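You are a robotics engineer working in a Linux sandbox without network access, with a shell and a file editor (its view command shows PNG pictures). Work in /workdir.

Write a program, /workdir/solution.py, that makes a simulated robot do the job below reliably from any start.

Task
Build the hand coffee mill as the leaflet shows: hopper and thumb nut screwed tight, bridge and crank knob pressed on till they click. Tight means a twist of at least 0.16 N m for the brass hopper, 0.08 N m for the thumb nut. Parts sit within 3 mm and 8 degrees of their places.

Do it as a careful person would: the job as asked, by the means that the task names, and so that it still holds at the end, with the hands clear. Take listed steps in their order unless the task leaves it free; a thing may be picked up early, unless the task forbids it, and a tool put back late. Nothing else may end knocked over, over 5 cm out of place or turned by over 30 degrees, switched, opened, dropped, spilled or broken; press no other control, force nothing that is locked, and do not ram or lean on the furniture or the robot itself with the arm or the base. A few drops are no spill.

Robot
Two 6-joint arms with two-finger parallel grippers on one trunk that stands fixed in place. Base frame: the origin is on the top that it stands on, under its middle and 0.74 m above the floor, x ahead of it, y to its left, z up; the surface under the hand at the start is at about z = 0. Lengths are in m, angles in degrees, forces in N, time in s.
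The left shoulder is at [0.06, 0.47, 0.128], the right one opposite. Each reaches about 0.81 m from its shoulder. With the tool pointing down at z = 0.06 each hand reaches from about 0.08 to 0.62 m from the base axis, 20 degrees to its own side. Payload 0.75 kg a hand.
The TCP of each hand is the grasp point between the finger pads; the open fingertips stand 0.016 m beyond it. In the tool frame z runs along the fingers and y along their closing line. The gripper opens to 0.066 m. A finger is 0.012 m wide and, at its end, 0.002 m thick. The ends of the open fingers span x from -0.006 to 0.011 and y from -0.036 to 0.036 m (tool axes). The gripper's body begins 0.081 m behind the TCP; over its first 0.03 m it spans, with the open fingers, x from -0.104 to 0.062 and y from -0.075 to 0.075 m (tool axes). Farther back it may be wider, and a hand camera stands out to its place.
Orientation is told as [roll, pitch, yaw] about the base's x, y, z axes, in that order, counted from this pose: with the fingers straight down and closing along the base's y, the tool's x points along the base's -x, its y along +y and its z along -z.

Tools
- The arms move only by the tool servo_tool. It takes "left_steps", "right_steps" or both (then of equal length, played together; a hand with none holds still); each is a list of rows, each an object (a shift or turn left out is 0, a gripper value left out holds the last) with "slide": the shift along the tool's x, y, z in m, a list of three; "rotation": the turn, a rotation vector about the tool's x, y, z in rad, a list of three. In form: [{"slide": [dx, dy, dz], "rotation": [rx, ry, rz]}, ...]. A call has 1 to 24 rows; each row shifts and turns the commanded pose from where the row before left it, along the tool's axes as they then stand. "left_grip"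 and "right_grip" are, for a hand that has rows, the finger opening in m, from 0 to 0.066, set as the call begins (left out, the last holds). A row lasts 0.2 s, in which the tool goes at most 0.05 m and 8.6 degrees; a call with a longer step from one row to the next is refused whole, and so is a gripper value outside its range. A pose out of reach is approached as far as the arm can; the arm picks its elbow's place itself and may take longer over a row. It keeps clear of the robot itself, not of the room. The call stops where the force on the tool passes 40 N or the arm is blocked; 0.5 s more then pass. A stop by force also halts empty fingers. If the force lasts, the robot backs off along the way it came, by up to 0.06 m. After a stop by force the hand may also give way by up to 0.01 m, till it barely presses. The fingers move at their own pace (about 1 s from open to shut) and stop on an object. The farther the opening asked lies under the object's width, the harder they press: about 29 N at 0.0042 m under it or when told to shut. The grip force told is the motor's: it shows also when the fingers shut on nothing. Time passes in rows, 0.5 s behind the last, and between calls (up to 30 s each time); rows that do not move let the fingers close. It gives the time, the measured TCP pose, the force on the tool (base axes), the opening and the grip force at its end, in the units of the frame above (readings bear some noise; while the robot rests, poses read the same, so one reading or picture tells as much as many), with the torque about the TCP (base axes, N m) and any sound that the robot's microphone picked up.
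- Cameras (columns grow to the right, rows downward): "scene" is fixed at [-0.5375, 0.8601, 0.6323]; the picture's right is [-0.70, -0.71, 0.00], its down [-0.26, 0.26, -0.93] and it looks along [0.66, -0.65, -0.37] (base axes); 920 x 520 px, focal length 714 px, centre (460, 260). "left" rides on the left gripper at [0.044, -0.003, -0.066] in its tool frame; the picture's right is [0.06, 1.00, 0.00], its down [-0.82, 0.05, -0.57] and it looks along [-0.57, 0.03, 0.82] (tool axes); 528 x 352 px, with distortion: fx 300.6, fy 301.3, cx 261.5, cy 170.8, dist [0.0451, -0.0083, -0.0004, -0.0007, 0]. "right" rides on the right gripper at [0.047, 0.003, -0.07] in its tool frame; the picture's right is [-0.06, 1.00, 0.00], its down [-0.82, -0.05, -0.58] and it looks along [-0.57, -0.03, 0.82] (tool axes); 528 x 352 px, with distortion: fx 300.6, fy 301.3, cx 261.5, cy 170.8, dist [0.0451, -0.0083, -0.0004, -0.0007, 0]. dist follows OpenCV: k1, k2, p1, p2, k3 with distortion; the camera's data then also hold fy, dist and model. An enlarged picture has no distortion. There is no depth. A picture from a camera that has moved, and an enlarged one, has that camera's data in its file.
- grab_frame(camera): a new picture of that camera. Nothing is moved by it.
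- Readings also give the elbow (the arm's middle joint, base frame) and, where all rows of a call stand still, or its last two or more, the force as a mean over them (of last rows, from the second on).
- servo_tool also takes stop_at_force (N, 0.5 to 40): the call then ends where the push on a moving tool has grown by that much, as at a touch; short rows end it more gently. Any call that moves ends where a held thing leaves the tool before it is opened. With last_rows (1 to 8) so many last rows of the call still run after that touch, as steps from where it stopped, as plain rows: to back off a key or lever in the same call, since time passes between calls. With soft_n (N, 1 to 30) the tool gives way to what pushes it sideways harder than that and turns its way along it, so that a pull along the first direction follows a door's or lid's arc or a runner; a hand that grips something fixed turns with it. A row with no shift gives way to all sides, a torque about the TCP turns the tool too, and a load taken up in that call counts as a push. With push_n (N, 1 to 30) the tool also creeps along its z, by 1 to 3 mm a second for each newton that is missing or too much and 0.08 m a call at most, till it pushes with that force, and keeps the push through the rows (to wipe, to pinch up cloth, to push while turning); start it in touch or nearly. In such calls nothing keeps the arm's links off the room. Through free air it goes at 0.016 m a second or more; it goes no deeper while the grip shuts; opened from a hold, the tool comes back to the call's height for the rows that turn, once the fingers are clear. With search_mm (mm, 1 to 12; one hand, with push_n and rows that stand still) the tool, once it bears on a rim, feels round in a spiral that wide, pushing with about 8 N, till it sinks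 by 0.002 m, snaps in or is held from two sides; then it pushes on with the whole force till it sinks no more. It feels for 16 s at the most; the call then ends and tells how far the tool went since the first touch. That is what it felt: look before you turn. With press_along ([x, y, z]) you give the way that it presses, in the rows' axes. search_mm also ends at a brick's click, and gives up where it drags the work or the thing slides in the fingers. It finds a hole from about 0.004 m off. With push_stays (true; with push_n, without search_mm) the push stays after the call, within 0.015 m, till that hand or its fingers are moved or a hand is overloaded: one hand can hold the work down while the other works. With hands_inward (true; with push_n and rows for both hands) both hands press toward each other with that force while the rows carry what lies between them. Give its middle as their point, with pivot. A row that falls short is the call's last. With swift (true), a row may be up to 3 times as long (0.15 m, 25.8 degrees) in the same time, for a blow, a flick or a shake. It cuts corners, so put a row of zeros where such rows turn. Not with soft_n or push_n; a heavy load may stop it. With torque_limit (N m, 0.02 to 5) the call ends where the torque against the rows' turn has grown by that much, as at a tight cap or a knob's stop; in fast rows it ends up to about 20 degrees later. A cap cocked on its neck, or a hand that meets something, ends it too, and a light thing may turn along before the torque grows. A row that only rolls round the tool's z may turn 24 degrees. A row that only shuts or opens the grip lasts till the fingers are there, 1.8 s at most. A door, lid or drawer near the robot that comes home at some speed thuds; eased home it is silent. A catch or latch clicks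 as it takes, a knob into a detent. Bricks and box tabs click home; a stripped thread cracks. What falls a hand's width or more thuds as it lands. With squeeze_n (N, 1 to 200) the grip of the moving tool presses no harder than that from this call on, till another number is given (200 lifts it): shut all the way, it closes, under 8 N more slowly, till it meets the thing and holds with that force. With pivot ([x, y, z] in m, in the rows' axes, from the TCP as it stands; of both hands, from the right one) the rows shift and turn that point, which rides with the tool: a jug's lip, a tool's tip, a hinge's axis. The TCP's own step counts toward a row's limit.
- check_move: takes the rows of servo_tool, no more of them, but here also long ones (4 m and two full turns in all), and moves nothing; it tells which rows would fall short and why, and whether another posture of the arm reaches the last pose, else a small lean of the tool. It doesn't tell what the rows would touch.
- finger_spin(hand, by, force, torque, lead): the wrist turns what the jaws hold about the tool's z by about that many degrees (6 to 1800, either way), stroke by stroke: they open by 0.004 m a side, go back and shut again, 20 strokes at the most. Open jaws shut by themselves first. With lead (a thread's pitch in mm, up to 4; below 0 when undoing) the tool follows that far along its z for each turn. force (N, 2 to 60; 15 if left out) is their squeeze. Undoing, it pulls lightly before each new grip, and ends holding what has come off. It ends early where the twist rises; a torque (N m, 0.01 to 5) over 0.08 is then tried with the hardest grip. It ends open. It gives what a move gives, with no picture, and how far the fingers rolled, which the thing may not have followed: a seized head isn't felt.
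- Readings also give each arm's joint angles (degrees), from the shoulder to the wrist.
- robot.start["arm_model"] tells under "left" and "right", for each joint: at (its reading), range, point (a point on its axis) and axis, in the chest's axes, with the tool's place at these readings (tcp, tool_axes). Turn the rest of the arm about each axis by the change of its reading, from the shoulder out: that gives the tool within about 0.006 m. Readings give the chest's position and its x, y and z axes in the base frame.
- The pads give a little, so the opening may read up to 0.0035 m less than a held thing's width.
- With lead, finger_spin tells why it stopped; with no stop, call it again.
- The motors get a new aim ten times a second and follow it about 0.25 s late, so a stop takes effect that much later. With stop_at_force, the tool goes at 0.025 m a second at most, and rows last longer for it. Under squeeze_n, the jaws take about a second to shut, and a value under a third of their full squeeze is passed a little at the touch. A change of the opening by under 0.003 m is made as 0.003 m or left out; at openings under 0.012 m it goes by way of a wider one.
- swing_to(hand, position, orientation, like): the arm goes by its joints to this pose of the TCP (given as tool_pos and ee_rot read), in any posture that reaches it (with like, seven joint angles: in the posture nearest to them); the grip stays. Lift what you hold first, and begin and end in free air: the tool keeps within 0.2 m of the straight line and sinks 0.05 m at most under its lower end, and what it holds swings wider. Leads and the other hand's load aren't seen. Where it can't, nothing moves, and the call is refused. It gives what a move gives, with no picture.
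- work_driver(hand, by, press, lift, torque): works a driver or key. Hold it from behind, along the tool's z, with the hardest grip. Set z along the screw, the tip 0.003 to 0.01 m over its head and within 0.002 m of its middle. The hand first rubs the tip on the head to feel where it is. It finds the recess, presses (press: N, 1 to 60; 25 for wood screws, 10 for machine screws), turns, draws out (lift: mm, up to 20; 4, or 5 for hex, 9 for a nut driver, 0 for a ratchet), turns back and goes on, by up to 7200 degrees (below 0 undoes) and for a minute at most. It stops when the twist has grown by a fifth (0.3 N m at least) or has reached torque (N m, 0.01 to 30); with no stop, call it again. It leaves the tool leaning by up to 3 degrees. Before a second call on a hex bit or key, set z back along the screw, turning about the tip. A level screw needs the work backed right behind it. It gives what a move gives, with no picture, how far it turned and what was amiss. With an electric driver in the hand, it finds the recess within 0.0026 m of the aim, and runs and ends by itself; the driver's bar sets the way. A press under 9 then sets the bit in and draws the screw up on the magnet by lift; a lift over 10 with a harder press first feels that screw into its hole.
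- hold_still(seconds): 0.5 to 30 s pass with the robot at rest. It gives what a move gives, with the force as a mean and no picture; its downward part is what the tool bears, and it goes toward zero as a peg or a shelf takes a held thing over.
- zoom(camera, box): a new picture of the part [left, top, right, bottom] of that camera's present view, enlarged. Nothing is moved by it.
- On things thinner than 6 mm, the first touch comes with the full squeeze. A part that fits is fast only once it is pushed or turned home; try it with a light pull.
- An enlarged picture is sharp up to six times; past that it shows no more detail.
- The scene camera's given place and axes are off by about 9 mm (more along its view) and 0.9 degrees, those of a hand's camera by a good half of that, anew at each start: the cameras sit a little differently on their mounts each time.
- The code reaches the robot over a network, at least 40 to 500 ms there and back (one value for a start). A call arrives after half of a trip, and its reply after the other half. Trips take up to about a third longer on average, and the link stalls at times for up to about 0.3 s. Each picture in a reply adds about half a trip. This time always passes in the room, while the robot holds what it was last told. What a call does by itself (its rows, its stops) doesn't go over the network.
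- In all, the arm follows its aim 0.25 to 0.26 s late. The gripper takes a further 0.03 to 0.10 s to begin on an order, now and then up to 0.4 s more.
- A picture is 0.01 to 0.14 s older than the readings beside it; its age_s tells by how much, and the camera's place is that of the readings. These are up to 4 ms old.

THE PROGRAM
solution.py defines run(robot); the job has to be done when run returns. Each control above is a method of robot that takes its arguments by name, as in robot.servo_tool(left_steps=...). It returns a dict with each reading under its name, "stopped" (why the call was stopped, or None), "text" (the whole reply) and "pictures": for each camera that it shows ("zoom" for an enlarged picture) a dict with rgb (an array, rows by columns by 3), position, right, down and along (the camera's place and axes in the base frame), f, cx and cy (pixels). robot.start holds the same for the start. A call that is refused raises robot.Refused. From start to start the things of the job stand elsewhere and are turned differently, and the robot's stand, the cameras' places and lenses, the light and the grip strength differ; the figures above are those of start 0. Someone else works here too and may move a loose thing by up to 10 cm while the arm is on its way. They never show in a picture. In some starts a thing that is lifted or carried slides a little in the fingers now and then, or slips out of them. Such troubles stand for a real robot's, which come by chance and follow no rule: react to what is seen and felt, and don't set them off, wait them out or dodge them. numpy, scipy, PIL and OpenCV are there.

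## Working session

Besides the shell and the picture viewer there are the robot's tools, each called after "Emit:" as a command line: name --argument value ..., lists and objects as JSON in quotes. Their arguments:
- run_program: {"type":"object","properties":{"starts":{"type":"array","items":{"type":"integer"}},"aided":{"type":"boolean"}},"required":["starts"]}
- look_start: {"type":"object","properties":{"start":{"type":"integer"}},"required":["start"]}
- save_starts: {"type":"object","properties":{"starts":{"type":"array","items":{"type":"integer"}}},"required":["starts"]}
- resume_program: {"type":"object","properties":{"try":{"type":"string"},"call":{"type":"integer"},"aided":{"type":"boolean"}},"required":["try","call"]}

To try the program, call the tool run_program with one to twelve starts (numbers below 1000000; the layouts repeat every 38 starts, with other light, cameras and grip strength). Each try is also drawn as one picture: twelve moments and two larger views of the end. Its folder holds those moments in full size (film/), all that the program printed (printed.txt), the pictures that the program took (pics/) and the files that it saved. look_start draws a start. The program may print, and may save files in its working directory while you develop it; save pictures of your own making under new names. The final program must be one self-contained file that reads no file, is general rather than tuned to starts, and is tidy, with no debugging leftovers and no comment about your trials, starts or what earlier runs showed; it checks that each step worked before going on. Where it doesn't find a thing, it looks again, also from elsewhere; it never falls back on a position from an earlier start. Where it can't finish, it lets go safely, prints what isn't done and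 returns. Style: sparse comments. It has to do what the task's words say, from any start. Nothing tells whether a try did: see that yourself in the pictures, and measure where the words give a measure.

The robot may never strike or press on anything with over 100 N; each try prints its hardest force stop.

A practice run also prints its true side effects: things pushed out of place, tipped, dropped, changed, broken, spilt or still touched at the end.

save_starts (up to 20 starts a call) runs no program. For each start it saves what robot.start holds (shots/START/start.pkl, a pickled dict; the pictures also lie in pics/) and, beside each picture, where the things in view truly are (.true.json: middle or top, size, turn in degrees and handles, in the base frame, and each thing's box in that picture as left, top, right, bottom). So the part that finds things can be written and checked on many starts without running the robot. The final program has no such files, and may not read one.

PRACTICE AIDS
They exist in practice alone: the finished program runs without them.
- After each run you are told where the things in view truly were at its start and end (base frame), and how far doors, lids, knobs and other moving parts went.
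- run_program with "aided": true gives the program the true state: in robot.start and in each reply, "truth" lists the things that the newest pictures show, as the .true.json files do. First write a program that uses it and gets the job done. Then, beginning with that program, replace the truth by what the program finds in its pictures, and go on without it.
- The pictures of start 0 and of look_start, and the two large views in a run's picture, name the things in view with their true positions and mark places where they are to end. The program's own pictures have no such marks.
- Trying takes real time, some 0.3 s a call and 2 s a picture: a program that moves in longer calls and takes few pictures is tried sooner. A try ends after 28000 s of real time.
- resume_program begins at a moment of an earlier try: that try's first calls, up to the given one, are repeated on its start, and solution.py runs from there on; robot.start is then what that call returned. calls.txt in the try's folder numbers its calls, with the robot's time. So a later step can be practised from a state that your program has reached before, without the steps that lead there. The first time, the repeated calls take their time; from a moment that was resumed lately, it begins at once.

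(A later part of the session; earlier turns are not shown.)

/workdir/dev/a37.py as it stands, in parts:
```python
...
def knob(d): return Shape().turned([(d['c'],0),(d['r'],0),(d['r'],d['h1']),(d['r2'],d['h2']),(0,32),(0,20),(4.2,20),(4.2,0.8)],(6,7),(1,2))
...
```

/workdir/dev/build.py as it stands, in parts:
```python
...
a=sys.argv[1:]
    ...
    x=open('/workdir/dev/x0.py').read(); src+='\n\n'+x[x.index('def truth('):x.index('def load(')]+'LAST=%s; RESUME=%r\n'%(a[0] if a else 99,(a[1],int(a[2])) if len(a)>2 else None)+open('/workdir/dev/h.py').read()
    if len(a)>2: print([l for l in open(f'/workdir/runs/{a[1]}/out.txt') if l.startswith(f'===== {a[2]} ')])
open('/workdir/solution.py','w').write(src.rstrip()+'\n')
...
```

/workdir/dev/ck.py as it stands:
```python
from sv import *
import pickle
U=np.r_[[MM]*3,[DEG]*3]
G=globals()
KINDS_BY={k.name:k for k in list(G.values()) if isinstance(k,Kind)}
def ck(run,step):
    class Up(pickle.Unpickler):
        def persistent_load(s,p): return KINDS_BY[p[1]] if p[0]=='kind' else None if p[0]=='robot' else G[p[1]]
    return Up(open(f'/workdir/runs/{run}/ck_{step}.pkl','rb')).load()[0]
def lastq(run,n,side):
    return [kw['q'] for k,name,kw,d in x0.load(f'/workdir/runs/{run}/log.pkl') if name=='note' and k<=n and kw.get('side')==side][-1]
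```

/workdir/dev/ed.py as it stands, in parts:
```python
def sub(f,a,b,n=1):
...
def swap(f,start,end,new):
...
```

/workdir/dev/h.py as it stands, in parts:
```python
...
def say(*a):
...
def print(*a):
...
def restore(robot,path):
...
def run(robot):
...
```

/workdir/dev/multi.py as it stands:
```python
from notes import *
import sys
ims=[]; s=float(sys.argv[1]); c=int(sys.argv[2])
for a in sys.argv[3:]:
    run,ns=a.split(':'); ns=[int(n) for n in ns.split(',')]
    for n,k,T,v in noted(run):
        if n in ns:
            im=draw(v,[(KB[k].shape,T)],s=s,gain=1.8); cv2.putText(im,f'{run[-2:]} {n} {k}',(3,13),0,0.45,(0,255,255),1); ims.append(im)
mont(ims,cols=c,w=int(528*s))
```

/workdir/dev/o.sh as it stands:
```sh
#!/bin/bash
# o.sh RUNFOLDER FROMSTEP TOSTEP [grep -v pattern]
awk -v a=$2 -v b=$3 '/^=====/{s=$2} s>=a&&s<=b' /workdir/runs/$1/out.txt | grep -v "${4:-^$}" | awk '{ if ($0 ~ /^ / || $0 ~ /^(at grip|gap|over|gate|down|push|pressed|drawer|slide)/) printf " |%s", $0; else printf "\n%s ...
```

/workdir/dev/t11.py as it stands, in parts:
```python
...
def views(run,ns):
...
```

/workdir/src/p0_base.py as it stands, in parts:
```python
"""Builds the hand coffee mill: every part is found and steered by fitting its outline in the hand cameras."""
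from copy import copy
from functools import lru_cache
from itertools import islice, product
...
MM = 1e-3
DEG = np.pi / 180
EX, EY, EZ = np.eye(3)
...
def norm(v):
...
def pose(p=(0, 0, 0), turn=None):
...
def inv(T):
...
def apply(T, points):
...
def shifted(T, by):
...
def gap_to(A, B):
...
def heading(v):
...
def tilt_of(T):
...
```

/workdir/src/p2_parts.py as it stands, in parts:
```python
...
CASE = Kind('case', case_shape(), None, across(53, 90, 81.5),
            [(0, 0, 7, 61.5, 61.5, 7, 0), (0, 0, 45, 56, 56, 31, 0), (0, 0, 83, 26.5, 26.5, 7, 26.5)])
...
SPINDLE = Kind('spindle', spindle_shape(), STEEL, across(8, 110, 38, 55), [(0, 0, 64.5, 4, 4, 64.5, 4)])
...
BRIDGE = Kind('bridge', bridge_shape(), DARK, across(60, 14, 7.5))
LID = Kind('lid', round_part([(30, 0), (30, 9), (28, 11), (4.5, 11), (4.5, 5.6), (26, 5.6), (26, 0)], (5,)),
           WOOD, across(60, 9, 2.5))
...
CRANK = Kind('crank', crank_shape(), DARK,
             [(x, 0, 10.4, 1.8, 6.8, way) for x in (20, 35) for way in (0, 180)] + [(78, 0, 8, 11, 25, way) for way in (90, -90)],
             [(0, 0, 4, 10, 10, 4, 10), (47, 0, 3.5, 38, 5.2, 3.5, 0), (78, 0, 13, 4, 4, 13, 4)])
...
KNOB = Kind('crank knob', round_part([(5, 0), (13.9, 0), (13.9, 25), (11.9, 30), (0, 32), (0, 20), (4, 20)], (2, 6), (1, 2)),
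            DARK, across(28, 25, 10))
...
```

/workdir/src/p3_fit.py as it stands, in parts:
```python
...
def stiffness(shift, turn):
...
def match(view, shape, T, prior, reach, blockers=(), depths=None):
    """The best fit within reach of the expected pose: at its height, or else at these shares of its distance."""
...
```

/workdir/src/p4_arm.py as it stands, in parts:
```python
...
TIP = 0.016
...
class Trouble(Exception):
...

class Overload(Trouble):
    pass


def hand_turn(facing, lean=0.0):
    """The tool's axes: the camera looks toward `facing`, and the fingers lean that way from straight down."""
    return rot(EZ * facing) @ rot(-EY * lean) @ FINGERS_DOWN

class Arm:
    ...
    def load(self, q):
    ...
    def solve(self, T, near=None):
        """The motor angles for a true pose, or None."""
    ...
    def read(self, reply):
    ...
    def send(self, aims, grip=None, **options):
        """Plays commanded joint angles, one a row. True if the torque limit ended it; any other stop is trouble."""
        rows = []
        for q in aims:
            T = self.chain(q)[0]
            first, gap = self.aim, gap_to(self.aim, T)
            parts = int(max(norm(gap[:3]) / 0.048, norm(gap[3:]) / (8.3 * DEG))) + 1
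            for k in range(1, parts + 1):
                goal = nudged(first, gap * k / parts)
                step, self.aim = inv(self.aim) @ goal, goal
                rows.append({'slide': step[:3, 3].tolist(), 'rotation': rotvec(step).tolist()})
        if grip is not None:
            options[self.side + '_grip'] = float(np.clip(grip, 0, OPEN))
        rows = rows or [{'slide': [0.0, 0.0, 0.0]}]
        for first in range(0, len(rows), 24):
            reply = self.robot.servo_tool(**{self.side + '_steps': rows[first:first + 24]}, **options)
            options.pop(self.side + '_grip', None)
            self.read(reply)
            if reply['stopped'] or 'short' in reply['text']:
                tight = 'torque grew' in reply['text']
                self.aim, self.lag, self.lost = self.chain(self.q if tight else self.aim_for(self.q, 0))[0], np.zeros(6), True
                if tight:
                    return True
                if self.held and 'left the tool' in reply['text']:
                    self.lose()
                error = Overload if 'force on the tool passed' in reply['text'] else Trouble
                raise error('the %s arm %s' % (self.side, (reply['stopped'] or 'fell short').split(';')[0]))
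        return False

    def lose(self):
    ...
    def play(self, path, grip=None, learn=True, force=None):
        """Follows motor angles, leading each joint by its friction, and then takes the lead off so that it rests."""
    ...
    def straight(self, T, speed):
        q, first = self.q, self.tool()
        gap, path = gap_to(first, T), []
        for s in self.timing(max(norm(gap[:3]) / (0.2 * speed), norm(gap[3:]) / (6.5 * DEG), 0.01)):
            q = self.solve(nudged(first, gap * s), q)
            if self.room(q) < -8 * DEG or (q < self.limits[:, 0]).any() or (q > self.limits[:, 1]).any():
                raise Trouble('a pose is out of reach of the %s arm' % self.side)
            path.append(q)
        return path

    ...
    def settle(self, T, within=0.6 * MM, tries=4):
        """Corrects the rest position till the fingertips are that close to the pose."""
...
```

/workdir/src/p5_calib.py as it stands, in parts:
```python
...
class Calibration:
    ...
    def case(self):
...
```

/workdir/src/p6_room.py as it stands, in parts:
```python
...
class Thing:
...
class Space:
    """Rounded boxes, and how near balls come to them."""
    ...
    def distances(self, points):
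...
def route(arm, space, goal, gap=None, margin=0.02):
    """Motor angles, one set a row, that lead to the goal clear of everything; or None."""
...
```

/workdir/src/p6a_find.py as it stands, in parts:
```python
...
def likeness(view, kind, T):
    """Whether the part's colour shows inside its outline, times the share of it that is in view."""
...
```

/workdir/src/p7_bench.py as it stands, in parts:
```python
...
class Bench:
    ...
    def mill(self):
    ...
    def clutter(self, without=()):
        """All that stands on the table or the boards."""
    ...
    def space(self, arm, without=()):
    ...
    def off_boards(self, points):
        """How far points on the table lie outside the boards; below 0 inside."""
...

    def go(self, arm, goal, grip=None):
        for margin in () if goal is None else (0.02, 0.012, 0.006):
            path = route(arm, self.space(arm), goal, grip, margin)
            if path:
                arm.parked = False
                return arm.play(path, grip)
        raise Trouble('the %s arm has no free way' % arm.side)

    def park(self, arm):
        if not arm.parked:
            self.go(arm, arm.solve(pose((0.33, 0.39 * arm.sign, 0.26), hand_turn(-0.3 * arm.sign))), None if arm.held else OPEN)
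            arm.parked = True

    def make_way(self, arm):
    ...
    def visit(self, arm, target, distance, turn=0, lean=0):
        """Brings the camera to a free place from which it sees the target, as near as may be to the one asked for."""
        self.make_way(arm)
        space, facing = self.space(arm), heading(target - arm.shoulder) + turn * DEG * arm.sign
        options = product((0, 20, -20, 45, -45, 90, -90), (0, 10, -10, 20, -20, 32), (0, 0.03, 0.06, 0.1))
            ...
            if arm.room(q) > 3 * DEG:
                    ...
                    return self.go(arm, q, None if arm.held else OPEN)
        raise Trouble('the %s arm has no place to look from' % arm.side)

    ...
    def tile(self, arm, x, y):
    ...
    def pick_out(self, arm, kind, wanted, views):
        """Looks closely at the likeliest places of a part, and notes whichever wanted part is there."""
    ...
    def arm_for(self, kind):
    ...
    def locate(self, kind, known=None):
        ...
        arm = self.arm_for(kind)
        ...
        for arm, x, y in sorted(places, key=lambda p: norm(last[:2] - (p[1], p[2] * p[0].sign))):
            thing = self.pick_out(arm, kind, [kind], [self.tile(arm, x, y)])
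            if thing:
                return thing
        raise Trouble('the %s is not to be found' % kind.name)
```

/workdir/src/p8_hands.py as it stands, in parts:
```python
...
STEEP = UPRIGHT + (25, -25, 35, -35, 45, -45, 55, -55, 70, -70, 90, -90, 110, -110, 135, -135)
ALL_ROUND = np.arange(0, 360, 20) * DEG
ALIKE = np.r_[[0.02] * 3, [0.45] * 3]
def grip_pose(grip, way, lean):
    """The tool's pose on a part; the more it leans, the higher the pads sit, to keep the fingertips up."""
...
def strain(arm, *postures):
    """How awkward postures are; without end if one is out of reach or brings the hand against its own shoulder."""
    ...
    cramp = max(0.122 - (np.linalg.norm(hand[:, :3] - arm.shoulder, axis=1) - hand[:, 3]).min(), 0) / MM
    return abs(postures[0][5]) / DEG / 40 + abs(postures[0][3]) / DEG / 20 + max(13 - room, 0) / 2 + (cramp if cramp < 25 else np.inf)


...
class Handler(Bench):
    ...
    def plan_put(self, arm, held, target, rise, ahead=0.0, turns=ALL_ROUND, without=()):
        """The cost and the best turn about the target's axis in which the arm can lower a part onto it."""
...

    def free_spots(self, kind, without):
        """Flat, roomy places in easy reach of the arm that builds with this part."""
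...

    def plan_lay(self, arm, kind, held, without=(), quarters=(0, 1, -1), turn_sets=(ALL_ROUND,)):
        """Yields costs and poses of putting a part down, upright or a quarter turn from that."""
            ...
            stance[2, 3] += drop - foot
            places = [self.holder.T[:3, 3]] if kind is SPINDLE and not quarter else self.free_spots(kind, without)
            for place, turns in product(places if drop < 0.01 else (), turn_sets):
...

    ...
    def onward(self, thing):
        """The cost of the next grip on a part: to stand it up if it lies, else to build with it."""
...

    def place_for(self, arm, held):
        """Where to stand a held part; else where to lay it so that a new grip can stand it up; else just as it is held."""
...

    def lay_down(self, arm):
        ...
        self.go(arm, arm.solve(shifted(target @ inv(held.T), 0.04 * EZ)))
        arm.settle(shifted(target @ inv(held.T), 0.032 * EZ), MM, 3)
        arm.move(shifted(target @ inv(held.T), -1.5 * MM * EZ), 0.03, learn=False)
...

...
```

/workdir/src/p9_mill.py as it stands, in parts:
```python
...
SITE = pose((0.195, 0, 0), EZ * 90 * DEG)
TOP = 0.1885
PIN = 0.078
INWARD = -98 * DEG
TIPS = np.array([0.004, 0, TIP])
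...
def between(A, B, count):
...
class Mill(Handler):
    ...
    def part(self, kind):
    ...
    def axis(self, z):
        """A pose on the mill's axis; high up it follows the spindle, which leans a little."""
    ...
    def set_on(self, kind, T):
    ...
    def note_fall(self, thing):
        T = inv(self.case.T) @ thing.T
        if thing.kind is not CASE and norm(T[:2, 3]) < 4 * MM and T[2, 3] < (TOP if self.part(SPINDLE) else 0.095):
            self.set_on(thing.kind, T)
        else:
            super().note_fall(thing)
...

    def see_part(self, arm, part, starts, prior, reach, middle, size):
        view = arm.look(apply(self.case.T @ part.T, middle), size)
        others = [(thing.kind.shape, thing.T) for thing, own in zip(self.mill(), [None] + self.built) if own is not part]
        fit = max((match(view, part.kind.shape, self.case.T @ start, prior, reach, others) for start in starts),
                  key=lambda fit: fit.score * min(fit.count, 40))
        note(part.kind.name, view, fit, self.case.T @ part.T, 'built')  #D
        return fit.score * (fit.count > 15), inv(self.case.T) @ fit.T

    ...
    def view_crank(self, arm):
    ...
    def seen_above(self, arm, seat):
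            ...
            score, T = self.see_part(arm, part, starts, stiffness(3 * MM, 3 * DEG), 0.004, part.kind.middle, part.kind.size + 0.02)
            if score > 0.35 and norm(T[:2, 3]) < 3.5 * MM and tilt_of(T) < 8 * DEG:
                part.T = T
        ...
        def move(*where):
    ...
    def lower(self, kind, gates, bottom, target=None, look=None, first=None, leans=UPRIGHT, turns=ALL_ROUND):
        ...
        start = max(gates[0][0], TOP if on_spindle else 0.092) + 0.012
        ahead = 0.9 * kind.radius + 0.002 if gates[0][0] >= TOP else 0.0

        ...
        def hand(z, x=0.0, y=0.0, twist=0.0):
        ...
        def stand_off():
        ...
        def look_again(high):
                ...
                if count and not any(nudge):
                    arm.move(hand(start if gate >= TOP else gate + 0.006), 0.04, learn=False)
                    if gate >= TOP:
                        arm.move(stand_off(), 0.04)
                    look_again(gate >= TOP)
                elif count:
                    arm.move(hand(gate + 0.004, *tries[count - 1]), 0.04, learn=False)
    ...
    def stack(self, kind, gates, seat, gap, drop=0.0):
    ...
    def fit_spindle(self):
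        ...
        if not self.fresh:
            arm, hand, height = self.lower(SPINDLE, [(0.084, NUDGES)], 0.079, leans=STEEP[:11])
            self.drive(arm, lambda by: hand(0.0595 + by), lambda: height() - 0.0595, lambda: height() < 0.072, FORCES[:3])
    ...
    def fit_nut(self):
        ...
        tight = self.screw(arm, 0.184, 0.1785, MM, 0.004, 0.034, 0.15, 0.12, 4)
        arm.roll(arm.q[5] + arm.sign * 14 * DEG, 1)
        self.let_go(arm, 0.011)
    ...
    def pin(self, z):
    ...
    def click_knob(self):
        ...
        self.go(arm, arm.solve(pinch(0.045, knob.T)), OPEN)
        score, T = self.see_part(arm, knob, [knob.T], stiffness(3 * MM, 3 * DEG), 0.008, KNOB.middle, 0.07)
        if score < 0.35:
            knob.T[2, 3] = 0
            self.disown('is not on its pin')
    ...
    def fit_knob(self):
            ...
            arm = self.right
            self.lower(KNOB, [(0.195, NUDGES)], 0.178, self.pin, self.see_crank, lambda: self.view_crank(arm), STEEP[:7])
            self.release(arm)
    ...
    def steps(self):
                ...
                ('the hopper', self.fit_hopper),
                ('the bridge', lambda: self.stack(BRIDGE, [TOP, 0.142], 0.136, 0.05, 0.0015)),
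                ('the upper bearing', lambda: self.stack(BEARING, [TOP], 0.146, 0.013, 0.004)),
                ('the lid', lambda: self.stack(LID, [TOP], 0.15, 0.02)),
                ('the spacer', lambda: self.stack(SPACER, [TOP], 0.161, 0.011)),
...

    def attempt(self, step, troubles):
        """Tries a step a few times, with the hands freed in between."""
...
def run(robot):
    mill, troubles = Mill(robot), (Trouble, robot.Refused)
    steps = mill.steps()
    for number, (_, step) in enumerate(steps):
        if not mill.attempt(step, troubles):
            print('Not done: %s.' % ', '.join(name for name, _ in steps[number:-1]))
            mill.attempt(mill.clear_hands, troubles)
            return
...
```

```bash
cd /workdir && W=400 dev/o.sh 044_start54 13 13 | head -24; cat dev/h.py
```

```text
===== 13 the crank call 636 t 1882 | see#638 crank 0.80 | see#640 crank 0.69 
examined crank 0.69 0.37 2 crank [324.5 -215.3 25.0] 10.0
grip crank 9.2 (0.00 0.022 [50.2 13.6 104.3 -6.0 69.5 86.8]) | see#642 crank 0.66 167 [-0.6 1.0 -0.5 1.7 0.5 0.4] |at grip [-0.05 0.59 0.48] |gap 10.7 | held#648 crank 0.65 147 [-0.16 0.59 0.02 -0.83 -0.40 -0.69]
!! 648 Trouble: the crank is held askew.
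grip crank 9.1 (0.00 0.022 [89.6 -1.0 126.2 1.0 54.4 92.5])
grip crank 8.1 (0.00 0.022 [89.0 -2.5 128.0 1.0 54.1 51.9])
grip crank 7.0 (0.00 0.022 [87.3 -3.2 128.9 1.0 54.0 10.2])
grip crank 7.6 (0.00 0.022 [85.5 -2.9 128.5 0.9 54.0 -31.6])
grip crank 8.6 (0.00 0.022 [84.4 -1.6 126.9 0.9 54.3 -72.6])
grip crank 9.6 (0.00 0.022 [84.6 0.0 124.9 0.9 54.6 -112.5])
grip crank 10.6 (0.00 0.022 [85.8 1.2 123.5 0.9 54.9 -151.3])
grip crank 15.3 (0.00 0.022 [87.5 1.4 123.3 1.0 54.9 170.4])
grip crank 10.1 (0.00 0.022 [89.0 0.5 124.3 1.0 54.7 131.9])
grip crank 8.7 (0.00 0.022 [74.9 -1.8 127.2 1.0 54.2 77.8])
grip crank 7.7 (0.00 0.022 [73.8 -3.1 128.8 1.0 54.0 36.7])
grip crank 6.9 (0.00 0.022 [72.0 -3.5 129.2 1.0 53.9 -5.1])
grip crank 8.0 (0.00 0.022 [70.3 -2.7 128.3 0.9 54.1 -46.8])
grip crank 9.0 (0.00 0.022 [69.7 -1.2 126.5 0.9 54.3 -87.4])
grip crank 10.0 (0.00 0.022 [70.3 0.3 124.6 0.9 54.7 -126.8])
grip crank 12.6 (0.00 0.022 [71.8 1.1 123.6 1.0 54.9 -165.3])
grip crank 10.7 (0.00 0.022 [73.5 0.9 123.9 1.0 54.8 156.4])
grip crank 9.7 (0.00 0.022 [74.7 -0.2 125.3 1.0 54.6 117.6]) | see#656 crank 0.77 | see#658 crank 0.77 
examined crank 0.77 0.40 2 crank [151.6 -185.8 12.7] 1.67
import pickle,glob,time,traceback,builtins
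U=np.r_[[MM]*3,[DEG]*3]
_out=None; _robot=None
def fmt(a):
    if isinstance(a,(float,np.floating)): return f'{a:.3f}' if abs(a)<0.25 and a else f'{a:.2f}' if abs(a)<3 else f'{a:.1f}'
    if isinstance(a,np.ndarray): return '['+' '.join(f'{x:.1f}' if abs(a).max()>1.3 else f'{x:.2f}' for x in a.ravel())+']' if a.size else '[]'
    if isinstance(a,tuple): return '('+' '.join(map(fmt,a))+')'
    return str(a)
def say(*a):
    global _out
    _out=_out or open('out.txt','w'); _out.write(' '.join(map(fmt,a))+'\n'); _out.flush()
def print(*a):
    say('!!',_robot.n,*a); builtins.print(*a)
def note(name,view,fit,was=None,tag='see'):
    _robot.note(view=(name,fit.T,view.camera),q=view.q,side=view.arm.side,gap=view.arm.gap,tool=view.tool,tag=tag,was=was,score=fit.score,held=view.arm.held and (view.arm.held.kind.name,view.arm.held.T))
    say(f' {tag}#{_robot.n}',name,round(fit.score,2),fit.count or '',gap_to(was,fit.T)/U if was is not None else '')
KINDS_BY={k.name:k for k in list(globals().values()) if isinstance(k,Kind)}
class Pk(pickle.Pickler):
    def persistent_id(s,o):
        if isinstance(o,Kind): return ('kind',o.name)
        if isinstance(o,Log): return ('robot',)
        if isinstance(o,type) and globals().get(o.__name__) is o and o.__module__==__name__: return ('class',o.__name__)
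def restore(robot,path):
    class Up(pickle.Unpickler):
        def persistent_load(s,p): return KINDS_BY[p[1]] if p[0]=='kind' else robot if p[0]=='robot' else globals()[p[1]]
    b,n=Up(open(path,'rb')).load(); robot.n=n
    return b
def tell():
    if 'truth' not in _robot.start: return
    seen=[t for t in truth(_robot.r.grab_frame(camera='scene'))]; _robot.n+=1
    c=[t for t in seen if t['name']=='mill case']
    if c: say('TRUE',' | '.join(f"{t['name'].split()[-1]} {fmt(np.round((np.array(t['centre'])-(c[0]['centre'] if t is not c[0] else 0))[:2]*1000))} y{t['yaw']:.0f} t{t['tilt']} z{t['foot_top_z'][0]*1000:.0f}..{t['foot_top_z'][1]*1000:.0f}" for t in seen if norm((np.array(t['centre'])-c[0]['centre'])[:2])<0.1))
def run(robot):
    global _robot
    _robot=robot=Log(robot); t0=time.time()
    mill=restore(robot,f'/workdir/runs/{RESUME[0]}/ck_{RESUME[1]}.pkl') if RESUME else Mill(robot)
    troubles=(Trouble,robot.Refused); steps=mill.steps()
    for number,(name,step) in enumerate(steps):
        if RESUME and number<RESUME[1]: continue
        if number>LAST: break
        Pk(open(f'ck_{number}.pkl','wb')).dump((mill,robot.n)); say('=====',number,name,'call',robot.n,'t',round(time.time()-t0))
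        try: ok=mill.attempt(step,troubles)
        except Exception: say(traceback.format_exc()); raise
        if number>1: tell()
        if not ok:
            print('Not done from',name); mill.attempt(mill.clear_hands,troubles); return
    print('The mill is built.' if LAST>15 else 'stopped as asked',robot.n,round(time.time()-t0))
```

```bash
cd /workdir/dev && cat sv.py | head -20; cat > t15.py <<'E'
from ck import *
m=ck('044_start54',13)
arm=m.right
L=x0.load('/workdir/runs/044_start54/log.pkl')
kw=[kw for k,name,kw,d in L if name=='note' and k==648][-1]
held=inv(kw['tool'])@kw['view'][1]
print(np.round(held,4))
print('case',m.case.T[:3,3],heading(m.case.T[:3,0])/DEG)
m.left.q=lastq('044_start54',648,'left')
arm.q=kw['q']; arm.gap=kw['gap']
bottom=0.169; start=TOP+0.012; ahead=0.9*CRANK.radius+0.002
for nm,h in (('meas',held),('plan',inv(grip_pose(CRANK.grips[0],0,0)))):
    tool=m.axis(bottom)@inv(h)
    low=arm.solve(tool)
    high=[arm.solve(shifted(tool,(start-bottom)*EZ-out*tool[:3,0]*(1,1,0)),low) for out in (0,ahead)]
    print(nm,[None if q is None else np.round(q/DEG,1) for q in [low]+high], strain(arm,low,*high))
    print(m.plan_put(arm,h,m.axis(bottom),start-bottom,ahead,[0],[m.case]))
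E
python3 t15.py
```

```text
from vz import *
import x0,functools
np.set_printoptions(precision=2,suppress=True,linewidth=200)
KN={'mill case':CASE,'grounds drawer':DRAWER,'ball bearing':BEARING,'spindle':SPINDLE,'cone burr':CONE,'ring burr':RING,'brass hopper':HOPPER,'bearing bridge':BRIDGE,'hopper lid':LID,'spacer':SPACER,'crank':CRANK,'thumb nut':NUT,'crank knob':KNOB}
def survey(path):
    L=x0.load(glob.glob(f'/workdir/runs/{path}/log.pkl')[0]); out=[]; last=None; tr={}
    for n,name,kw,d in L:
        if 'truth' in d:
            for t in x0.truth(d): tr[t['name'],tuple(t['centre'])]=t
        if name=='zoom': last=d['pictures']['zoom']
        if name=='note' and 'view' in kw:
            v=mkview(last); v.tag,v.T,v.camera=kw['view']; v.side=kw['side']; v.tool=kw['tool']; v.blockers=[(finger_shape(round(kw['gap']/MM,1)),v.tool)]; v.n=n; out.append(v)
    return out,list(tr.values())
[[-1.   -0.01  0.01  0.02]
 [-0.01  1.    0.01  0.  ]
 [-0.01  0.01 -1.    0.02]
 [ 0.    0.    0.    1.  ]]
case [0.2 0.  0. ] 94.74832515117185
meas [array([ 74.4,  35. ,  45.6,   1.2, 100. , -18.2]), array([ 74.4,  37.8,  34.3,   1.2, 108.4, -18.1]), array([ 74.8,  43.8,  23.2,   1.2, 113.5, -17.7])] inf
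(inf, None)
plan [array([ 74.4,  33.8,  47.4,   1. ,  98.4, -17.4]), array([ 74.4,  36.3,  36.8,   1.1, 106.5, -17.4]), array([ 74.8,  41.4,  27.5,   1.1, 110.7, -17. ])] 6.737195637552427
(inf, None)
```

```bash
cd /workdir && W=1500 dev/o.sh 044_start72 11 11 | head -12; grep -h "^down" runs/04[24]_start*/out.txt | awk '$3>3' | sort | uniq -c | sort -k3 -n | head -40
```

```text
===== 11 the lid call 573 t 1679 | see#576 lid 0.80 
examined lid 0.80 0 1 lid [210.0 -205.2 14.8] 0.053
grip lid 1.79 (0.00 0.066 [59.8 1.1 125.3 3.2 51.7 2.4]) | see#578 lid 0.76 141 [0.17 -0.08 0.13 0.01 0.04 -0.01] |at grip [-0.35 -0.06 0.66] |gap 58.1 | held#584 lid 0.78 133 [-0.76 -1.13 -0.17 -0.33 0.11 -0.01] | see#586 mill 0.73 50 [1.23 0.32 -0.46 -0.01 -0.10 0.42] | held#587 lid 0.71 133 [-0.03 -0.03 0.02 -0.07 0.16 -0.01] | built#588 spindle 0.46 24 [-0.33 0.53 -0.01 -0.23 0.05 -0.00] |over 0.189 [0 0 3.3 0.2 0.1 0.0] |gate 0.189 0 -4.4 |down 0.166 17.6 |push 7.0 38.4 4.6 |push 7.0 37.8 8.8 
!! 604 Trouble: the right arm stopped in row 4 (right hand): the held thing left the tool. |push 7.0 44.4 14.1 |push 14.0 34.9 13.9 |push 14.0 16.3 9.6 |push 14.0 -6.4 6.5 |push 14.0 -7.5 15.6 |push 21.0 -7.7 25.3 |pressed lid -7.7 | see#620 mill 0.82 539 [1.3 -1.1 -0.1 -0.2 0 0.2] | built#621 lid 0.54 121 [-0.1 -0.5 -8.5 0.1 -0.1 0.0]
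TRUE case [195.0 5.0] y93 t0 z0..90 | bearing [0.00 1.00] y24 t0 z146..155 | spindle [0.00 0.00] y-158 t0 z59..188 | burr [0.00 1.00] y-149 t0 z86..106 | burr [0.00 1.00] y-24 t0 z80..106 | hopper [0.00 0.00] y129 t0 z80..142 | bridge [0.00 0.00] y11 t0 z136..150
      1 down 0.075 3.2
      1 down 0.075 3.4
      1 down 0.075 5.1
      1 down 0.075 5.4
      1 down 0.075 5.5
      2 down 0.075 3.1
      1 down 0.078 3.3
      1 down 0.078 3.5
      1 down 0.078 3.8
      1 down 0.078 3.9
      1 down 0.078 4.2
      1 down 0.079 4.0
      1 down 0.079 6.5
      1 down 0.079 7.8
      1 down 0.079 8.0
      1 down 0.079 8.3
      1 down 0.079 8.4
      1 down 0.085 3.3
      1 down 0.085 4.0
      1 down 0.137 3.2
      1 down 0.149 10.9
      1 down 0.149 11.9
      1 down 0.149 12.0
      1 down 0.149 13.6
      1 down 0.149 13.9
      1 down 0.149 14.7
      1 down 0.149 14.9
      1 down 0.149 15.1
      1 down 0.149 15.4
      1 down 0.149 16.0
      1 down 0.149 16.1
      1 down 0.149 16.2
      1 down 0.149 16.5
      1 down 0.149 16.7
      1 down 0.149 16.8
      1 down 0.149 17.0
      1 down 0.149 3.9
      1 down 0.149 4.5
      2 down 0.149 11.4
      2 down 0.149 16.3
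```

```bash
cd /workdir && W=500 dev/o.sh 044_start72 15 16 "^grip\|^try" | cut -c1-330 | tail -32
```

```text
!! 1303 Trouble: the left arm has no free way.
!! 1304 Trouble: the left arm has no free way. | see#1329 crank knob 0.230 
examined crank knob 0.160
examined crank knob 0.091
examined crank knob 0.117 | see#1355 crank knob 0.150 
examined crank knob 0.097
!! 1365 Trouble: the right arm has no place to look from. | see#1388 crank knob 0.180 
examined crank knob 0.146
examined crank knob 0.112
examined crank knob 0.138
examined crank knob 0.013
!! 1471 Trouble: the crank knob is not to be found.
!! 1471 Trouble: the left arm has no free way. | see#1494 crank knob 0.190 
examined crank knob 0.170
examined crank knob 0.138
examined crank knob 0.134
!! 1575 Trouble: the crank knob is not to be found.
!! 1575 Trouble: the left arm has no free way.
TRUE case [195.0 5.0] y93 t0 z0..90 | bearing [0.00 1.00] y41 t0 z146..155 | spindle [0.00 0.00] y-140 t0 z59..188 | burr [0.00 0.00] y-130 t0 z86..106 | burr [0.00 0.00] y-23 t0 z80..106 | crank [-11.0 38.0] y106 t3 z164..196 | hopper [0.00 0.00] y129 t0 z80..142 | bridge [0.00 0.00] y11 t0 z136..150 | nut [0.00 0.00] y69 t0 z1
!! 1576 Not done from the crank knob
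!! 1576 Trouble: the left arm has no free way.
!! 1576 Trouble: the left arm has no free way.
!! 1576 Trouble: the left arm has no free way.
!! 1576 Trouble: the left arm has no free way.
!! 1576 Trouble: the left arm has no free way.
!! 1576 Trouble: the left arm has no free way.
!! 1576 Trouble: the left arm has no free way.
!! 1576 Trouble: the left arm has no free way.
!! 1576 Trouble: the left arm has no free way.
!! 1576 Trouble: the left arm has no free way.
!! 1576 Trouble: the left arm has no free way.
!! 1576 Trouble: the left arm has no free way.
```

```bash
cd /workdir && W=500 dev/o.sh 044_start72 15 16 | cut -c1-300 | grep -n -B14 -m1 "no free way"; python3 dev/calls.py 044_start72 1290 1304 | cut -c1-260
```

```text
5-!! 1228 Trouble: the crank knob is held askew.
6-grip crank knob 30.0 (25.0 0.040 [27.1 21.7 95.5 -6.0 84.3 -17.7])
7-grip crank knob 31.8 (25.0 0.040 [71.0 13.3 110.6 25.1 69.8 48.7])
8-grip crank knob 30.3 (25.0 0.040 [59.1 27.1 88.3 11.5 86.4 19.7])
9-grip crank knob 31.3 (25.0 0.040 [63.7 18.0 103.3 20.9 75.8 39.6]) | see#1238 crank knob 0.84 
10-examined crank knob 0.84 0 1 crank knob [374.2 -350.3 24.4] 0.31
11-grip crank knob 29.8 (25.0 0.040 [26.0 22.1 94.8 -4.4 85.1 -14.3]) | see#1240 crank knob 0.53 35 [0.6 -0.2 3.6 0 0.0 0.0] |at grip [0.67 0.73 0.72] |gap 26.7 | held#1250 crank knob 0.79 35 [-0.3 0 4.4 -0.2 -0.5 -0.2] | see#1252 mill 0.74 186 [0.09 0.15 -0.08 0.03 -0.03 0.08] | built#1253 crank 0.71 
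12-!! 1278 Trouble: the crank knob is not on its pin. | see#1283 crank knob 0.170 
13-examined crank knob 0.163
14-try crank knob 0.78 [104.8 57.8 11.4] | see#1289 crank knob 0.68 | see#1291 crank knob 0.64 
15-examined crank knob 0.64 0.38 2 crank knob [105.1 59.0 13.5] 90.5
16-grip crank knob inf False
17-grip crank knob 157.5 (70.0 0.035 [100.1 6.4 127.3 -55.1 36.9 -144.4])
18-grip crank knob 157.5 (70.0 0.035 [100.1 6.4 127.3 -55.1 36.9 -144.4]) | see#1295 crank knob 0.72 77 [0.87 -0.46 0.24 0.48 -0.08 0.42] |at grip [1.9 1.1 0] |gap 26.1 | held#1303 crank knob 0.92 90 [-0.42 -0.70 0.20 -0.44 0.03 -0.47]
19:!! 1303 Trouble: the left arm has no free way.
1290 l 8 {'left_grip': 0.066} p [ 69.5 152.1 129.2] r [1.7, -4.8, -76.2] F [-0.5, -0.4, -1.1] T [0.0, -0.07, 0.01] gap 0.066 0.0  
1292 l 24 {'left_grip': 0.035} p [169.3 156.3 155.2] r [-7.9, 24.3, 170.7] F [1.1, -8.8, 0.3] T [0.04, 0.06, 0.2] gap 0.035 0.1  
1293 l 24 {} p [161.4 136.9 134.5] r [-37.3, -0.6, 74.3] F [-0.9, -1.1, 4.2] T [0.14, 0.03, 0.01] gap 0.035 0.1  
1294 l 9 {} p [90.  78.9 57.6] r [-33.4, 16.2, 67.6] F [-0.2, -0.5, -0.5] T [-0.01, -0.01, 0.15] gap 0.035 0.1  
1296 l 4 {} p [89.7 81.3 55.6] r [-33.5, 15.8, 68.4] F [0.2, 0.1, 0.1] T [-0.04, -0.08, -0.08] gap 0.035 0.1  
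1297 l 9 {} p [101.5  66.6  25.5] r [-33.4, 16.0, 67.8] F [-0.9, 1.0, 2.8] T [0.08, -0.04, 0.07] gap 0.035 0.0  
1298 l 4 {} p [105.5  66.6  25.7] r [-33.4, 16.0, 68.4] F [0.2, -1.7, 1.1] T [0.0, 0.08, -0.04] gap 0.035 0.1  
1299 l 4 {} p [105.  67.  26.] r [-33.2, 15.7, 68.5] F [1.1, 1.2, 1.0] T [0.0, 0.07, -0.03] gap 0.035 0.1  
1300 l 4 {} p [103.   65.3  27.2] r [-33.2, 15.9, 68.3] F [-0.9, -2.5, -0.6] T [-0.05, -0.04, 0.03] gap 0.035 0.1  
1301 l 1 {'left_grip': 0.0} p [103.4  65.   27.6] r [-33.4, 15.9, 68.2] F [-0.5, -1.2, 1.3] T [0.02, 0.09, -0.1] gap 0.0261 33.2  
1302 l 7 {} p [104.6  68.2  45.4] r [-33.4, 15.5, 68.6] F [1.1, 4.2, -1.9] T [-0.11, -0.03, -0.01] gap 0.0261 32.8  
1304 l 8 {} p [105.   70.9  70.5] r [-33.2, 15.5, 68.9] F [0.8, -0.2, -0.8] T [0.0, 0.12, -0.07] gap 0.0261 33.5  
```

```bash
cd /workdir/dev && cat ed.py && cat > e1.py <<'E'
from ed import *
# --- arm
sub('p4','''class Overload(Trouble):
    pass
''','''class Overload(Trouble):
    pass


class NoWay(Trouble):
    pass
''')
sub('p4','''                if self.held and 'left the tool' in reply['text']:
                    self.lose()
''','''                if 'left the tool' in reply['text']:
                    if not self.held:
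                        reached = min(range(len(aims)), key=lambda k: norm(aims[k] - self.q), default=0)
                        return self.send(aims[reached:], **options)
                    self.lose()
''')
sub('p4',"raise Trouble('a pose is out of reach","raise NoWay('a pose is out of reach")
sub('p0',"from copy import copy\n","from contextlib import suppress\nfrom copy import copy\n")
# --- bench
swap('p7','    def go(self, arm, goal','    def park(','''    def way_to(self, arm, goal, grip=None):
        paths = (route(arm, self.space(arm), goal, grip, margin) for margin in (0.02, 0.012, 0.006) if goal is not None)
        return next(filter(None, paths), None)

    def go(self, arm, goal, grip=None):
        path = self.way_to(arm, goal, grip)
        if not path:
            raise NoWay('the %s arm has no free way' % arm.side)
        arm.parked = False
        arm.play(path, grip)

''')
sub('p7',"raise Trouble('the %s arm has no place","raise NoWay('the %s arm has no place")
sub('p7','''            thing = self.pick_out(arm, kind, [kind], [self.tile(arm, x, y)])
            if thing:
                return thing
''','''            with suppress(NoWay):
                thing = self.pick_out(arm, kind, [kind], [self.tile(arm, x, y)])
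                if thing:
                    return thing
''')
# --- hands
sub('p8',"max(13 - room, 0) / 2 +","max(13 - room, 0) ** 2 / 6 +")
sub('p8',"ALL_ROUND = ","FORWARD = (0, 8, 16, 25, 35, 45)\nALL_ROUND = ")
swap('p8','    def free_spots(','    def plan_lay(','''    def free_spots(self, arms, kind, without):
        """Flat, roomy places in easy reach of all these arms."""
        ys = np.arange(0.11, 0.4, 0.015) * arms[0].sign if arms[0] is arms[-1] else np.arange(-0.12, 0.121, 0.015)
        places = np.array([(x, y, 0.012) for x in np.arange(0.06, 0.5, 0.015) for y in ys])
        outside, reach = self.off_boards(places), np.max([np.hypot(*(places - arm.shoulder)[:, :2].T) for arm in arms], 0)
        room = np.minimum(Space(self.clutter(without)).distances(places) - kind.size / 2, 0.07)
        worth = room - 0.3 * abs(reach - 0.36) - (abs(outside) < kind.size / 2 + 0.008)
        places[:, 2], chosen = 0.009 * (outside < 0), []
        for place in places[np.argsort(-worth)]:
            if len(chosen) < 4 and all(norm(place - other) > 0.06 for other in chosen):
                chosen.append(place)
        return chosen

''')
sub('p8',"self.free_spots(kind, without)","self.free_spots([arm, self.arm_for(kind)], kind, without)")
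swap('p8','    def place_for(','        arm.settle(shifted(target @ inv(held.T), 0.032','''    def places_for(self, arm, held):
        """Where to stand a held part; else where to lay it so that a new grip can stand it up; else just as it is held."""
        kind = held.kind
        for quarters in ([0], [1, -1]):
            turn_sets = [ALL_ROUND] if kind.round and not any(quarters) else ALL_ROUND[::2, None]
            options = islice(self.plan_lay(arm, kind, held.T, (), quarters, turn_sets), 18)
            for _, T in sorted(options, key=lambda option: option[0] + self.onward(Thing(kind, option[1])))[:3]:
                yield T
        for place in self.free_spots([arm], kind, ()):
            tool = pose(place, hand_turn(heading(place - arm.shoulder)))
            lowest = min(apply(tool @ held.T, kind.shape.corners)[:, 2].min(), place[2] - TIP)
            yield shifted(tool @ held.T, EZ * (place[2] - lowest))

    def lay_down(self, arm):
        self.make_way(arm)
        held = arm.held
        for target in self.places_for(arm, held):
            over = arm.solve(shifted(target @ inv(held.T), 0.04 * EZ))
            if self.way_to(arm, over):
                break
        self.go(arm, over)
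''')
# --- mill
sub('p9',"TOP = 0.1885\n","TOP = 0.1885\nHIGH = 0.18\n")
sub('p9','''        T = inv(self.case.T) @ thing.T
        if thing.kind is not CASE and norm(T[:2, 3]) < 4 * MM and T[2, 3] < (TOP if self.part(SPINDLE) else 0.095):
            self.set_on(thing.kind, T)
''','''        """A part that slipped right over its place may well have fallen into it."""
        T, goal = inv(self.case.T) @ thing.T, self.pin(0) if thing.kind is KNOB and self.part(CRANK) else self.axis(0)
        if thing.kind is not CASE and norm((thing.T - goal)[:2, 3]) < 5 * MM and T[2, 3] < (0.215 if self.part(SPINDLE) else 0.11):
            self.set_on(thing.kind, T)
''')
sub('p9','''    def see_part(self, arm, part, starts, prior, reach, middle, size):''','''    def see_part(self, arm, part, starts, prior, reach, middle, size, depths=None):''')
sub('p9',"prior, reach, others) for start in starts)","prior, reach, others, depths) for start in starts)")
sub('p9','''        return fit.score * (fit.count > 15), inv(self.case.T) @ fit.T''','''        say('  like', likeness(view, part.kind, fit.T))  #D
        return fit.score * (fit.count > 15), inv(self.case.T) @ fit.T''')
sub('p9',"if score > 0.35 and norm(T[:2, 3]) < 3.5 * MM and tilt_of(T) < 8 * DEG:","if score > 0.35 and norm(T[:2, 3]) < 3.5 * MM and T[2, 3] > seat - 3 * MM and tilt_of(T) < 8 * DEG:")
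sub('p9',"if gates[0][0] >= TOP else 0.0","if gates[0][0] > HIGH else 0.0")
sub('p9','''                    arm.move(hand(start if gate >= TOP else gate + 0.006), 0.04, learn=False)
                    if gate >= TOP:
                        arm.move(stand_off(), 0.04)
                    look_again(gate >= TOP)
''','''                    arm.move(hand(start if gate > HIGH else gate + 0.006), 0.04, learn=False)
                    if gate > HIGH:
                        arm.move(stand_off(), 0.04)
                    look_again(gate > HIGH)
''')
sub('p9',"self.stack(BRIDGE, [TOP, 0.142]","self.stack(BRIDGE, [TOP - 0.003, 0.142]")
sub('p9',"self.stack(LID, [TOP]","self.stack(LID, [TOP - 0.0056]")
sub('p9',"leans=STEEP[:11]","leans=FORWARD")
sub('p9',"lambda: self.view_crank(arm), STEEP[:7])","lambda: self.view_crank(arm), FORWARD)")
sub('p9',"0.008, KNOB.middle, 0.07)","0.008, KNOB.middle, 0.07, (1,))")
sub('p9',"arm.sign * 14 * DEG","arm.sign * 17.5 * DEG")
swap('p9','    def attempt(','def run(','''    def attempt(self, step):
        """Tries a step a few times, with the hands freed in between."""
        for _ in range(6):
            if went_well(step):
                self.fresh, self.purposes, self.tried = None, {}, []
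                return True
            for arm in self.arms:
                went_well(self.back_off, arm)
        return False


def went_well(action, *arguments):
    try:
        action(*arguments)
    except Exception as trouble:
        print('Trouble: %s.' % trouble)
        if not isinstance(trouble, Trouble): say(traceback.format_exc())  #D
        return False
    return True


''')
sub('p9',"mill, troubles = Mill(robot), (Trouble, robot.Refused)","mill = Mill(robot)")
sub('p9',"mill.attempt(step, troubles)","mill.attempt(step)")
sub('p9',"mill.attempt(mill.clear_hands, troubles)","mill.attempt(mill.clear_hands)")
s=open('h.py').read().replace("troubles=(Trouble,robot.Refused); ","").replace(",troubles)",")")
open('h.py','w').write(s)
E
python3 e1.py && cd .. && python3 dev/build.py 99 && grep -n "place_for\|free_spots" src/*.py
```

```text
def sub(f,a,b,n=1):
    f='/workdir/src/'+[x for x in __import__('os').listdir('/workdir/src') if x.startswith(f+'_')][0]
    s=open(f).read(); assert s.count(a)>=1,(f,a); assert n==0 or s.count(a)==n,(f,a,s.count(a)); open(f,'w').write(s.replace(a,b))
def swap(f,start,end,new):
    f='/workdir/src/'+[x for x in __import__('os').listdir('/workdir/src') if x.startswith(f+'_')][0]
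    s=open(f).read(); assert s.count(start)==1,(f,start); i=s.index(start); j=s.index(end,i+1) if end else len(s); open(f,'w').write(s[:i]+new+s[j:])
src/p8_hands.py:154:    def free_spots(self, arms, kind, without):
src/p8_hands.py:174:            places = [self.holder.T[:3, 3]] if kind is SPINDLE and not quarter else self.free_spots([arm, self.arm_for(kind)], kind, without)
src/p8_hands.py:202:        for place in self.free_spots([arm], kind, ()):
```

```bash
cd /workdir && cat dev/t11.py | head -20; grep -h -B1 "not on its pin" runs/044_start*/out.txt | grep built | head -20; grep -l "not on its pin" runs/044_start*/out.txt;  grep -h "built#.*knob" runs/044_start{45,62,65,70}/out.txt
```

```text
from sv import *
import pickle,time
def views(run,ns):
    out={}; last=None
    for n,name,kw,d in x0.load(f'/workdir/runs/{run}/log.pkl'):
        if name=='zoom': last=d
        if name=='note' and n in ns:
            v=mkview(last['pictures']['zoom']); v.tag,v.T,v.camera=kw['view']; v.tool=kw['tool']; v.blockers=[(finger_shape(round(kw['gap']/MM,1)),v.tool)]; v.n=n; v.truth=x0.truth(last); out[n]=v
    return out
if __name__=='__main__':
    V=views('042_start44',[738,740,761,763,769,771,778,780,787,793,795,802,804,908,910,917,919,926,928,934,936])
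    pickle.dump(V,open('/tmp/nut44.pkl','wb')) if 0 else None
    for n,v in V.items():
        t=[t for t in v.truth if t['name']=='thumb nut'][0]; c=np.array(t['centre'])
        g=guesses(v,NUT,apply(v.T,NUT.middle)*(1,1,0),0.015,[])
        print(n,c,t['yaw'],t['tilt'],[(round(r,2),round(heading(T[:3,2])/DEG),round(tilt_of(T)/DEG),(apply(T,NUT.middle)/MM).round().tolist()) for r,T in g])
 built#920 crank knob 0.33 76 [0.1 1.7 -0.6 -0.9 1.1 -0.0]
 built#1175 crank knob 0.220 77 [0.35 -0.64 -0.61 -1.00 0.78 -0.02]
 built#1031 crank knob 0.170 75 [-0.17 -0.71 -0.03 -0.24 0.17 -0.00]
 built#864 crank knob 0.150 75 [0.53 1.17 -0.11 -0.16 -0.49 0.06]
 built#1026 crank knob 0.100 76 [0.42 0.14 -0.36 0.65 -0.99 0.11]
 built#1089 crank knob 0.160 75 [-0.26 -0.51 0.84 0.20 -0.00 0.00]
 built#1214 crank knob 0.25 75 [-0.63 0.50 0.43 -0.02 0.63 -0.06]
 built#980 crank knob 0.34 71 [3.9 -36.1 0.9 -0.5 -1.3 0.1]
 built#971 crank knob 0.160 75 [4.3 0.2 2.4 0.2 -0.7 0.0]
 built#1278 crank knob 0.120 78 [-0.24 -0.93 0.19 0.58 -0.14 0.06]
runs/044_start38/out.txt
runs/044_start43/out.txt
runs/044_start45/out.txt
runs/044_start47/out.txt
runs/044_start58/out.txt
runs/044_start65/out.txt
runs/044_start70/out.txt
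runs/044_start72/out.txt
 built#1031 crank knob 0.170 75 [-0.17 -0.71 -0.03 -0.24 0.17 -0.00]
 built#1175 crank knob 0.49 75 [0.77 0.16 -0.84 0.12 -0.66 0.01]
 built#1090 crank knob 0.50 72 [1.7 -16.1 0.1 0.2 -1.1 0.0]
 built#980 crank knob 0.34 71 [3.9 -36.1 0.9 -0.5 -1.3 0.1]
 built#1127 crank knob 0.90 76 [4.9 0.9 0.1 -1.7 -1.6 0.1]
 built#971 crank knob 0.160 75 [4.3 0.2 2.4 0.2 -0.7 0.0]
 built#1048 crank knob 0.88 75 [-0.7 -1.0 -0.5 -2.1 -1.6 0.1]
```

```bash
cd /workdir/dev && cat > t16.py <<'E'
from t11 import *
from ck import ck
U=np.r_[[MM]*3,[DEG]*3]
for run,n in (('38',920),('43',1175),('45',1031),('47',864),('58',1026),('65',980),('70',971),('45',1175),('62',1090)):
    run='044_start'+run
    try:
        v=views(run,[n])[n]
    except KeyError: continue
    was=[kw['was'] for k,name,kw,d in x0.load(f'/workdir/runs/{run}/log.pkl') if name=='note' and k==n][-1]
    if v.tag!='crank knob': continue
    t=[t for t in v.truth if t['name']=='crank knob']
    f=match(v,KNOB.shape,was,stiffness(3*MM,3*DEG),0.008,(),(1,))
    print(run,n,round(f.score,2),f.count,gap_to(was,f.T)/U,round(likeness(v,KNOB,f.T),2),[(x['centre'],x['tilt']) for x in t])
E
python3 t16.py; python3 multi.py 0.7 3 044_start38:920 044_start43:1175 044_start47:864 044_start58:1026 044_start65:980 044_start70:971
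```

```text
044_start38 920 0.88 76 [ 1.31 -3.15 -3.34 -0.95  1.29 -0.02] 1.0 [([0.2, 0.081, 0.191], 3)]
044_start43 1175 0.91 75 [ 7.39  0.73 -0.6  -2.94  0.8  -0.05] 1.0 [([0.198, 0.083, 0.191], 3)]
044_start45 1031 0.22 75 [-4.96 -2.93 -2.55  1.8   0.12 -0.02] 1.0 [([0.225, 0.115, 0.016], 116)]
044_start47 864 0.25 76 [-2.68 -0.97  5.31  0.27  1.22 -0.14] 1.0 [([0.184, 0.179, 0.014], 90)]
044_start65 980 0.24 76 [-3.01  0.12 -5.02 -0.01 -0.04  0.  ] 1.0 [([0.279, 0.148, 0.014], 90)]
044_start70 971 0.16 75 [ 4.16  1.36 -6.9   0.3  -0.69  0.02] 1.0 [([0.26, 0.257, 0.023], 90)]
044_start45 1175 0.93 76 [ 0.9  -0.4  -2.26 -1.37 -1.    0.03] 1.0 [([0.197, 0.08, 0.192], 2)]
044_start62 1090 0.91 75 [-3.76  0.75 -1.19 -0.71 -1.42  0.06] 1.0 [([0.191, 0.083, 0.192], 2)]
```

View /tmp/a.png

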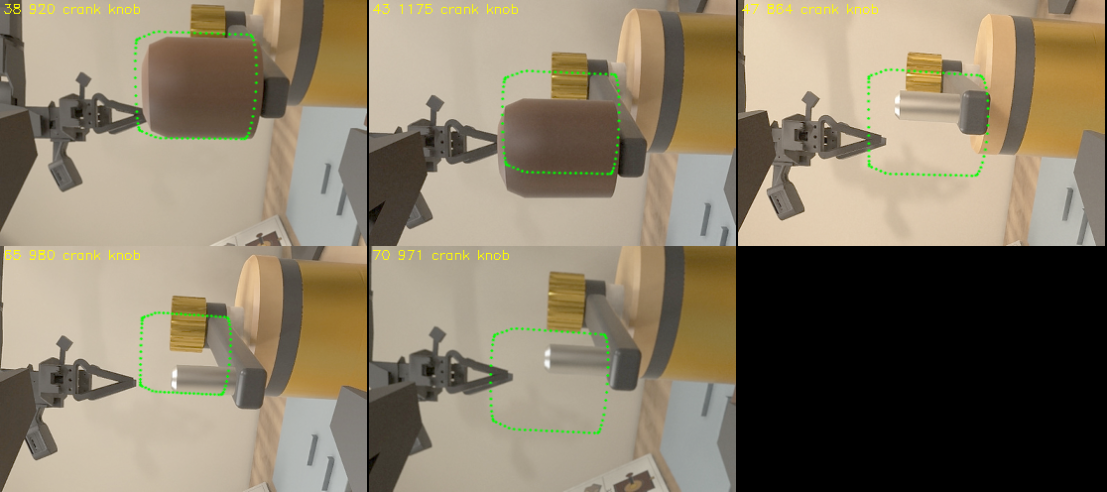

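```bash
cd /workdir/dev && cat > e2.py <<'E'
from ed import *
sub('p9','''        if score < 0.35:
            knob.T[2, 3] = 0''','''        if score < 0.45:
            knob.T[2, 3] = 0''')
s=open('h.py').read()
s=s.replace("""    mill=restore(robot,f'/workdir/runs/{RESUME[0]}/ck_{RESUME[1]}.pkl') if RESUME else Mill(robot)
""","""    def off(path):
        m=restore(robot,path); return sum(norm(a.q/DEG-np.array(robot.start[a.side+'_joint angles'])[[0,1,3,4,5,6]]) for a in m.arms if a.side+'_joint angles' in robot.start)
    mill=restore(robot,min(glob.glob(f'/workdir/runs/{RESUME[0]}*/ck_{RESUME[1]}.pkl'),key=off)) if RESUME else Mill(robot)
""")
open('h.py','w').write(s)
s=open('build.py').read()
s=s.replace("""    if len(a)>2: print([l for l in open(f'/workdir/runs/{a[1]}/out.txt') if l.startswith(f'===== {a[2]} ')])""","""    for f in sorted(glob.glob(f'/workdir/runs/{a[1]}*/out.txt')) if len(a)>2 else (): print(f.split('/')[-2],[l.strip() for l in open(f) if l.startswith(f'===== {a[2]} ')])""")
open('build.py','w').write(s)
E
python3 e2.py; cd ..; python3 dev/build.py 99 044 15; tail -3 runs/044_start47/calls.txt; sed -n 836,842p runs/044_start47/calls.txt | cut -c1-150
```

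```text
044_start38 ['===== 15 the crank knob call 846 t 3485']
044_start39 ['===== 15 the crank knob call 774 t 2838']
044_start43 ['===== 15 the crank knob call 1083 t 3433']
044_start44 []
044_start45 ['===== 15 the crank knob call 981 t 3876']
044_start47 ['===== 15 the crank knob call 802 t 2725']
044_start54 []
044_start58 ['===== 15 the crank knob call 1051 t 3778']
044_start62 ['===== 15 the crank knob call 1034 t 3818']
044_start65 ['===== 15 the crank knob call 938 t 3330']
044_start70 ['===== 15 the crank knob call 870 t 3187']
044_start72 ['===== 15 the crank knob call 1210 t 3334']
1366 2870.8 s servo_tool
1367 2871.0 s grab_frame
1368 2873.8 s servo_tool
836 1747.9 s servo_tool
837 1750.0 s servo_tool
838 1750.2 s zoom
839 1754.4 s servo_tool
840 1754.5 s zoom
841 1755.0 s zoom
842 1761.9 s servo_tool
```

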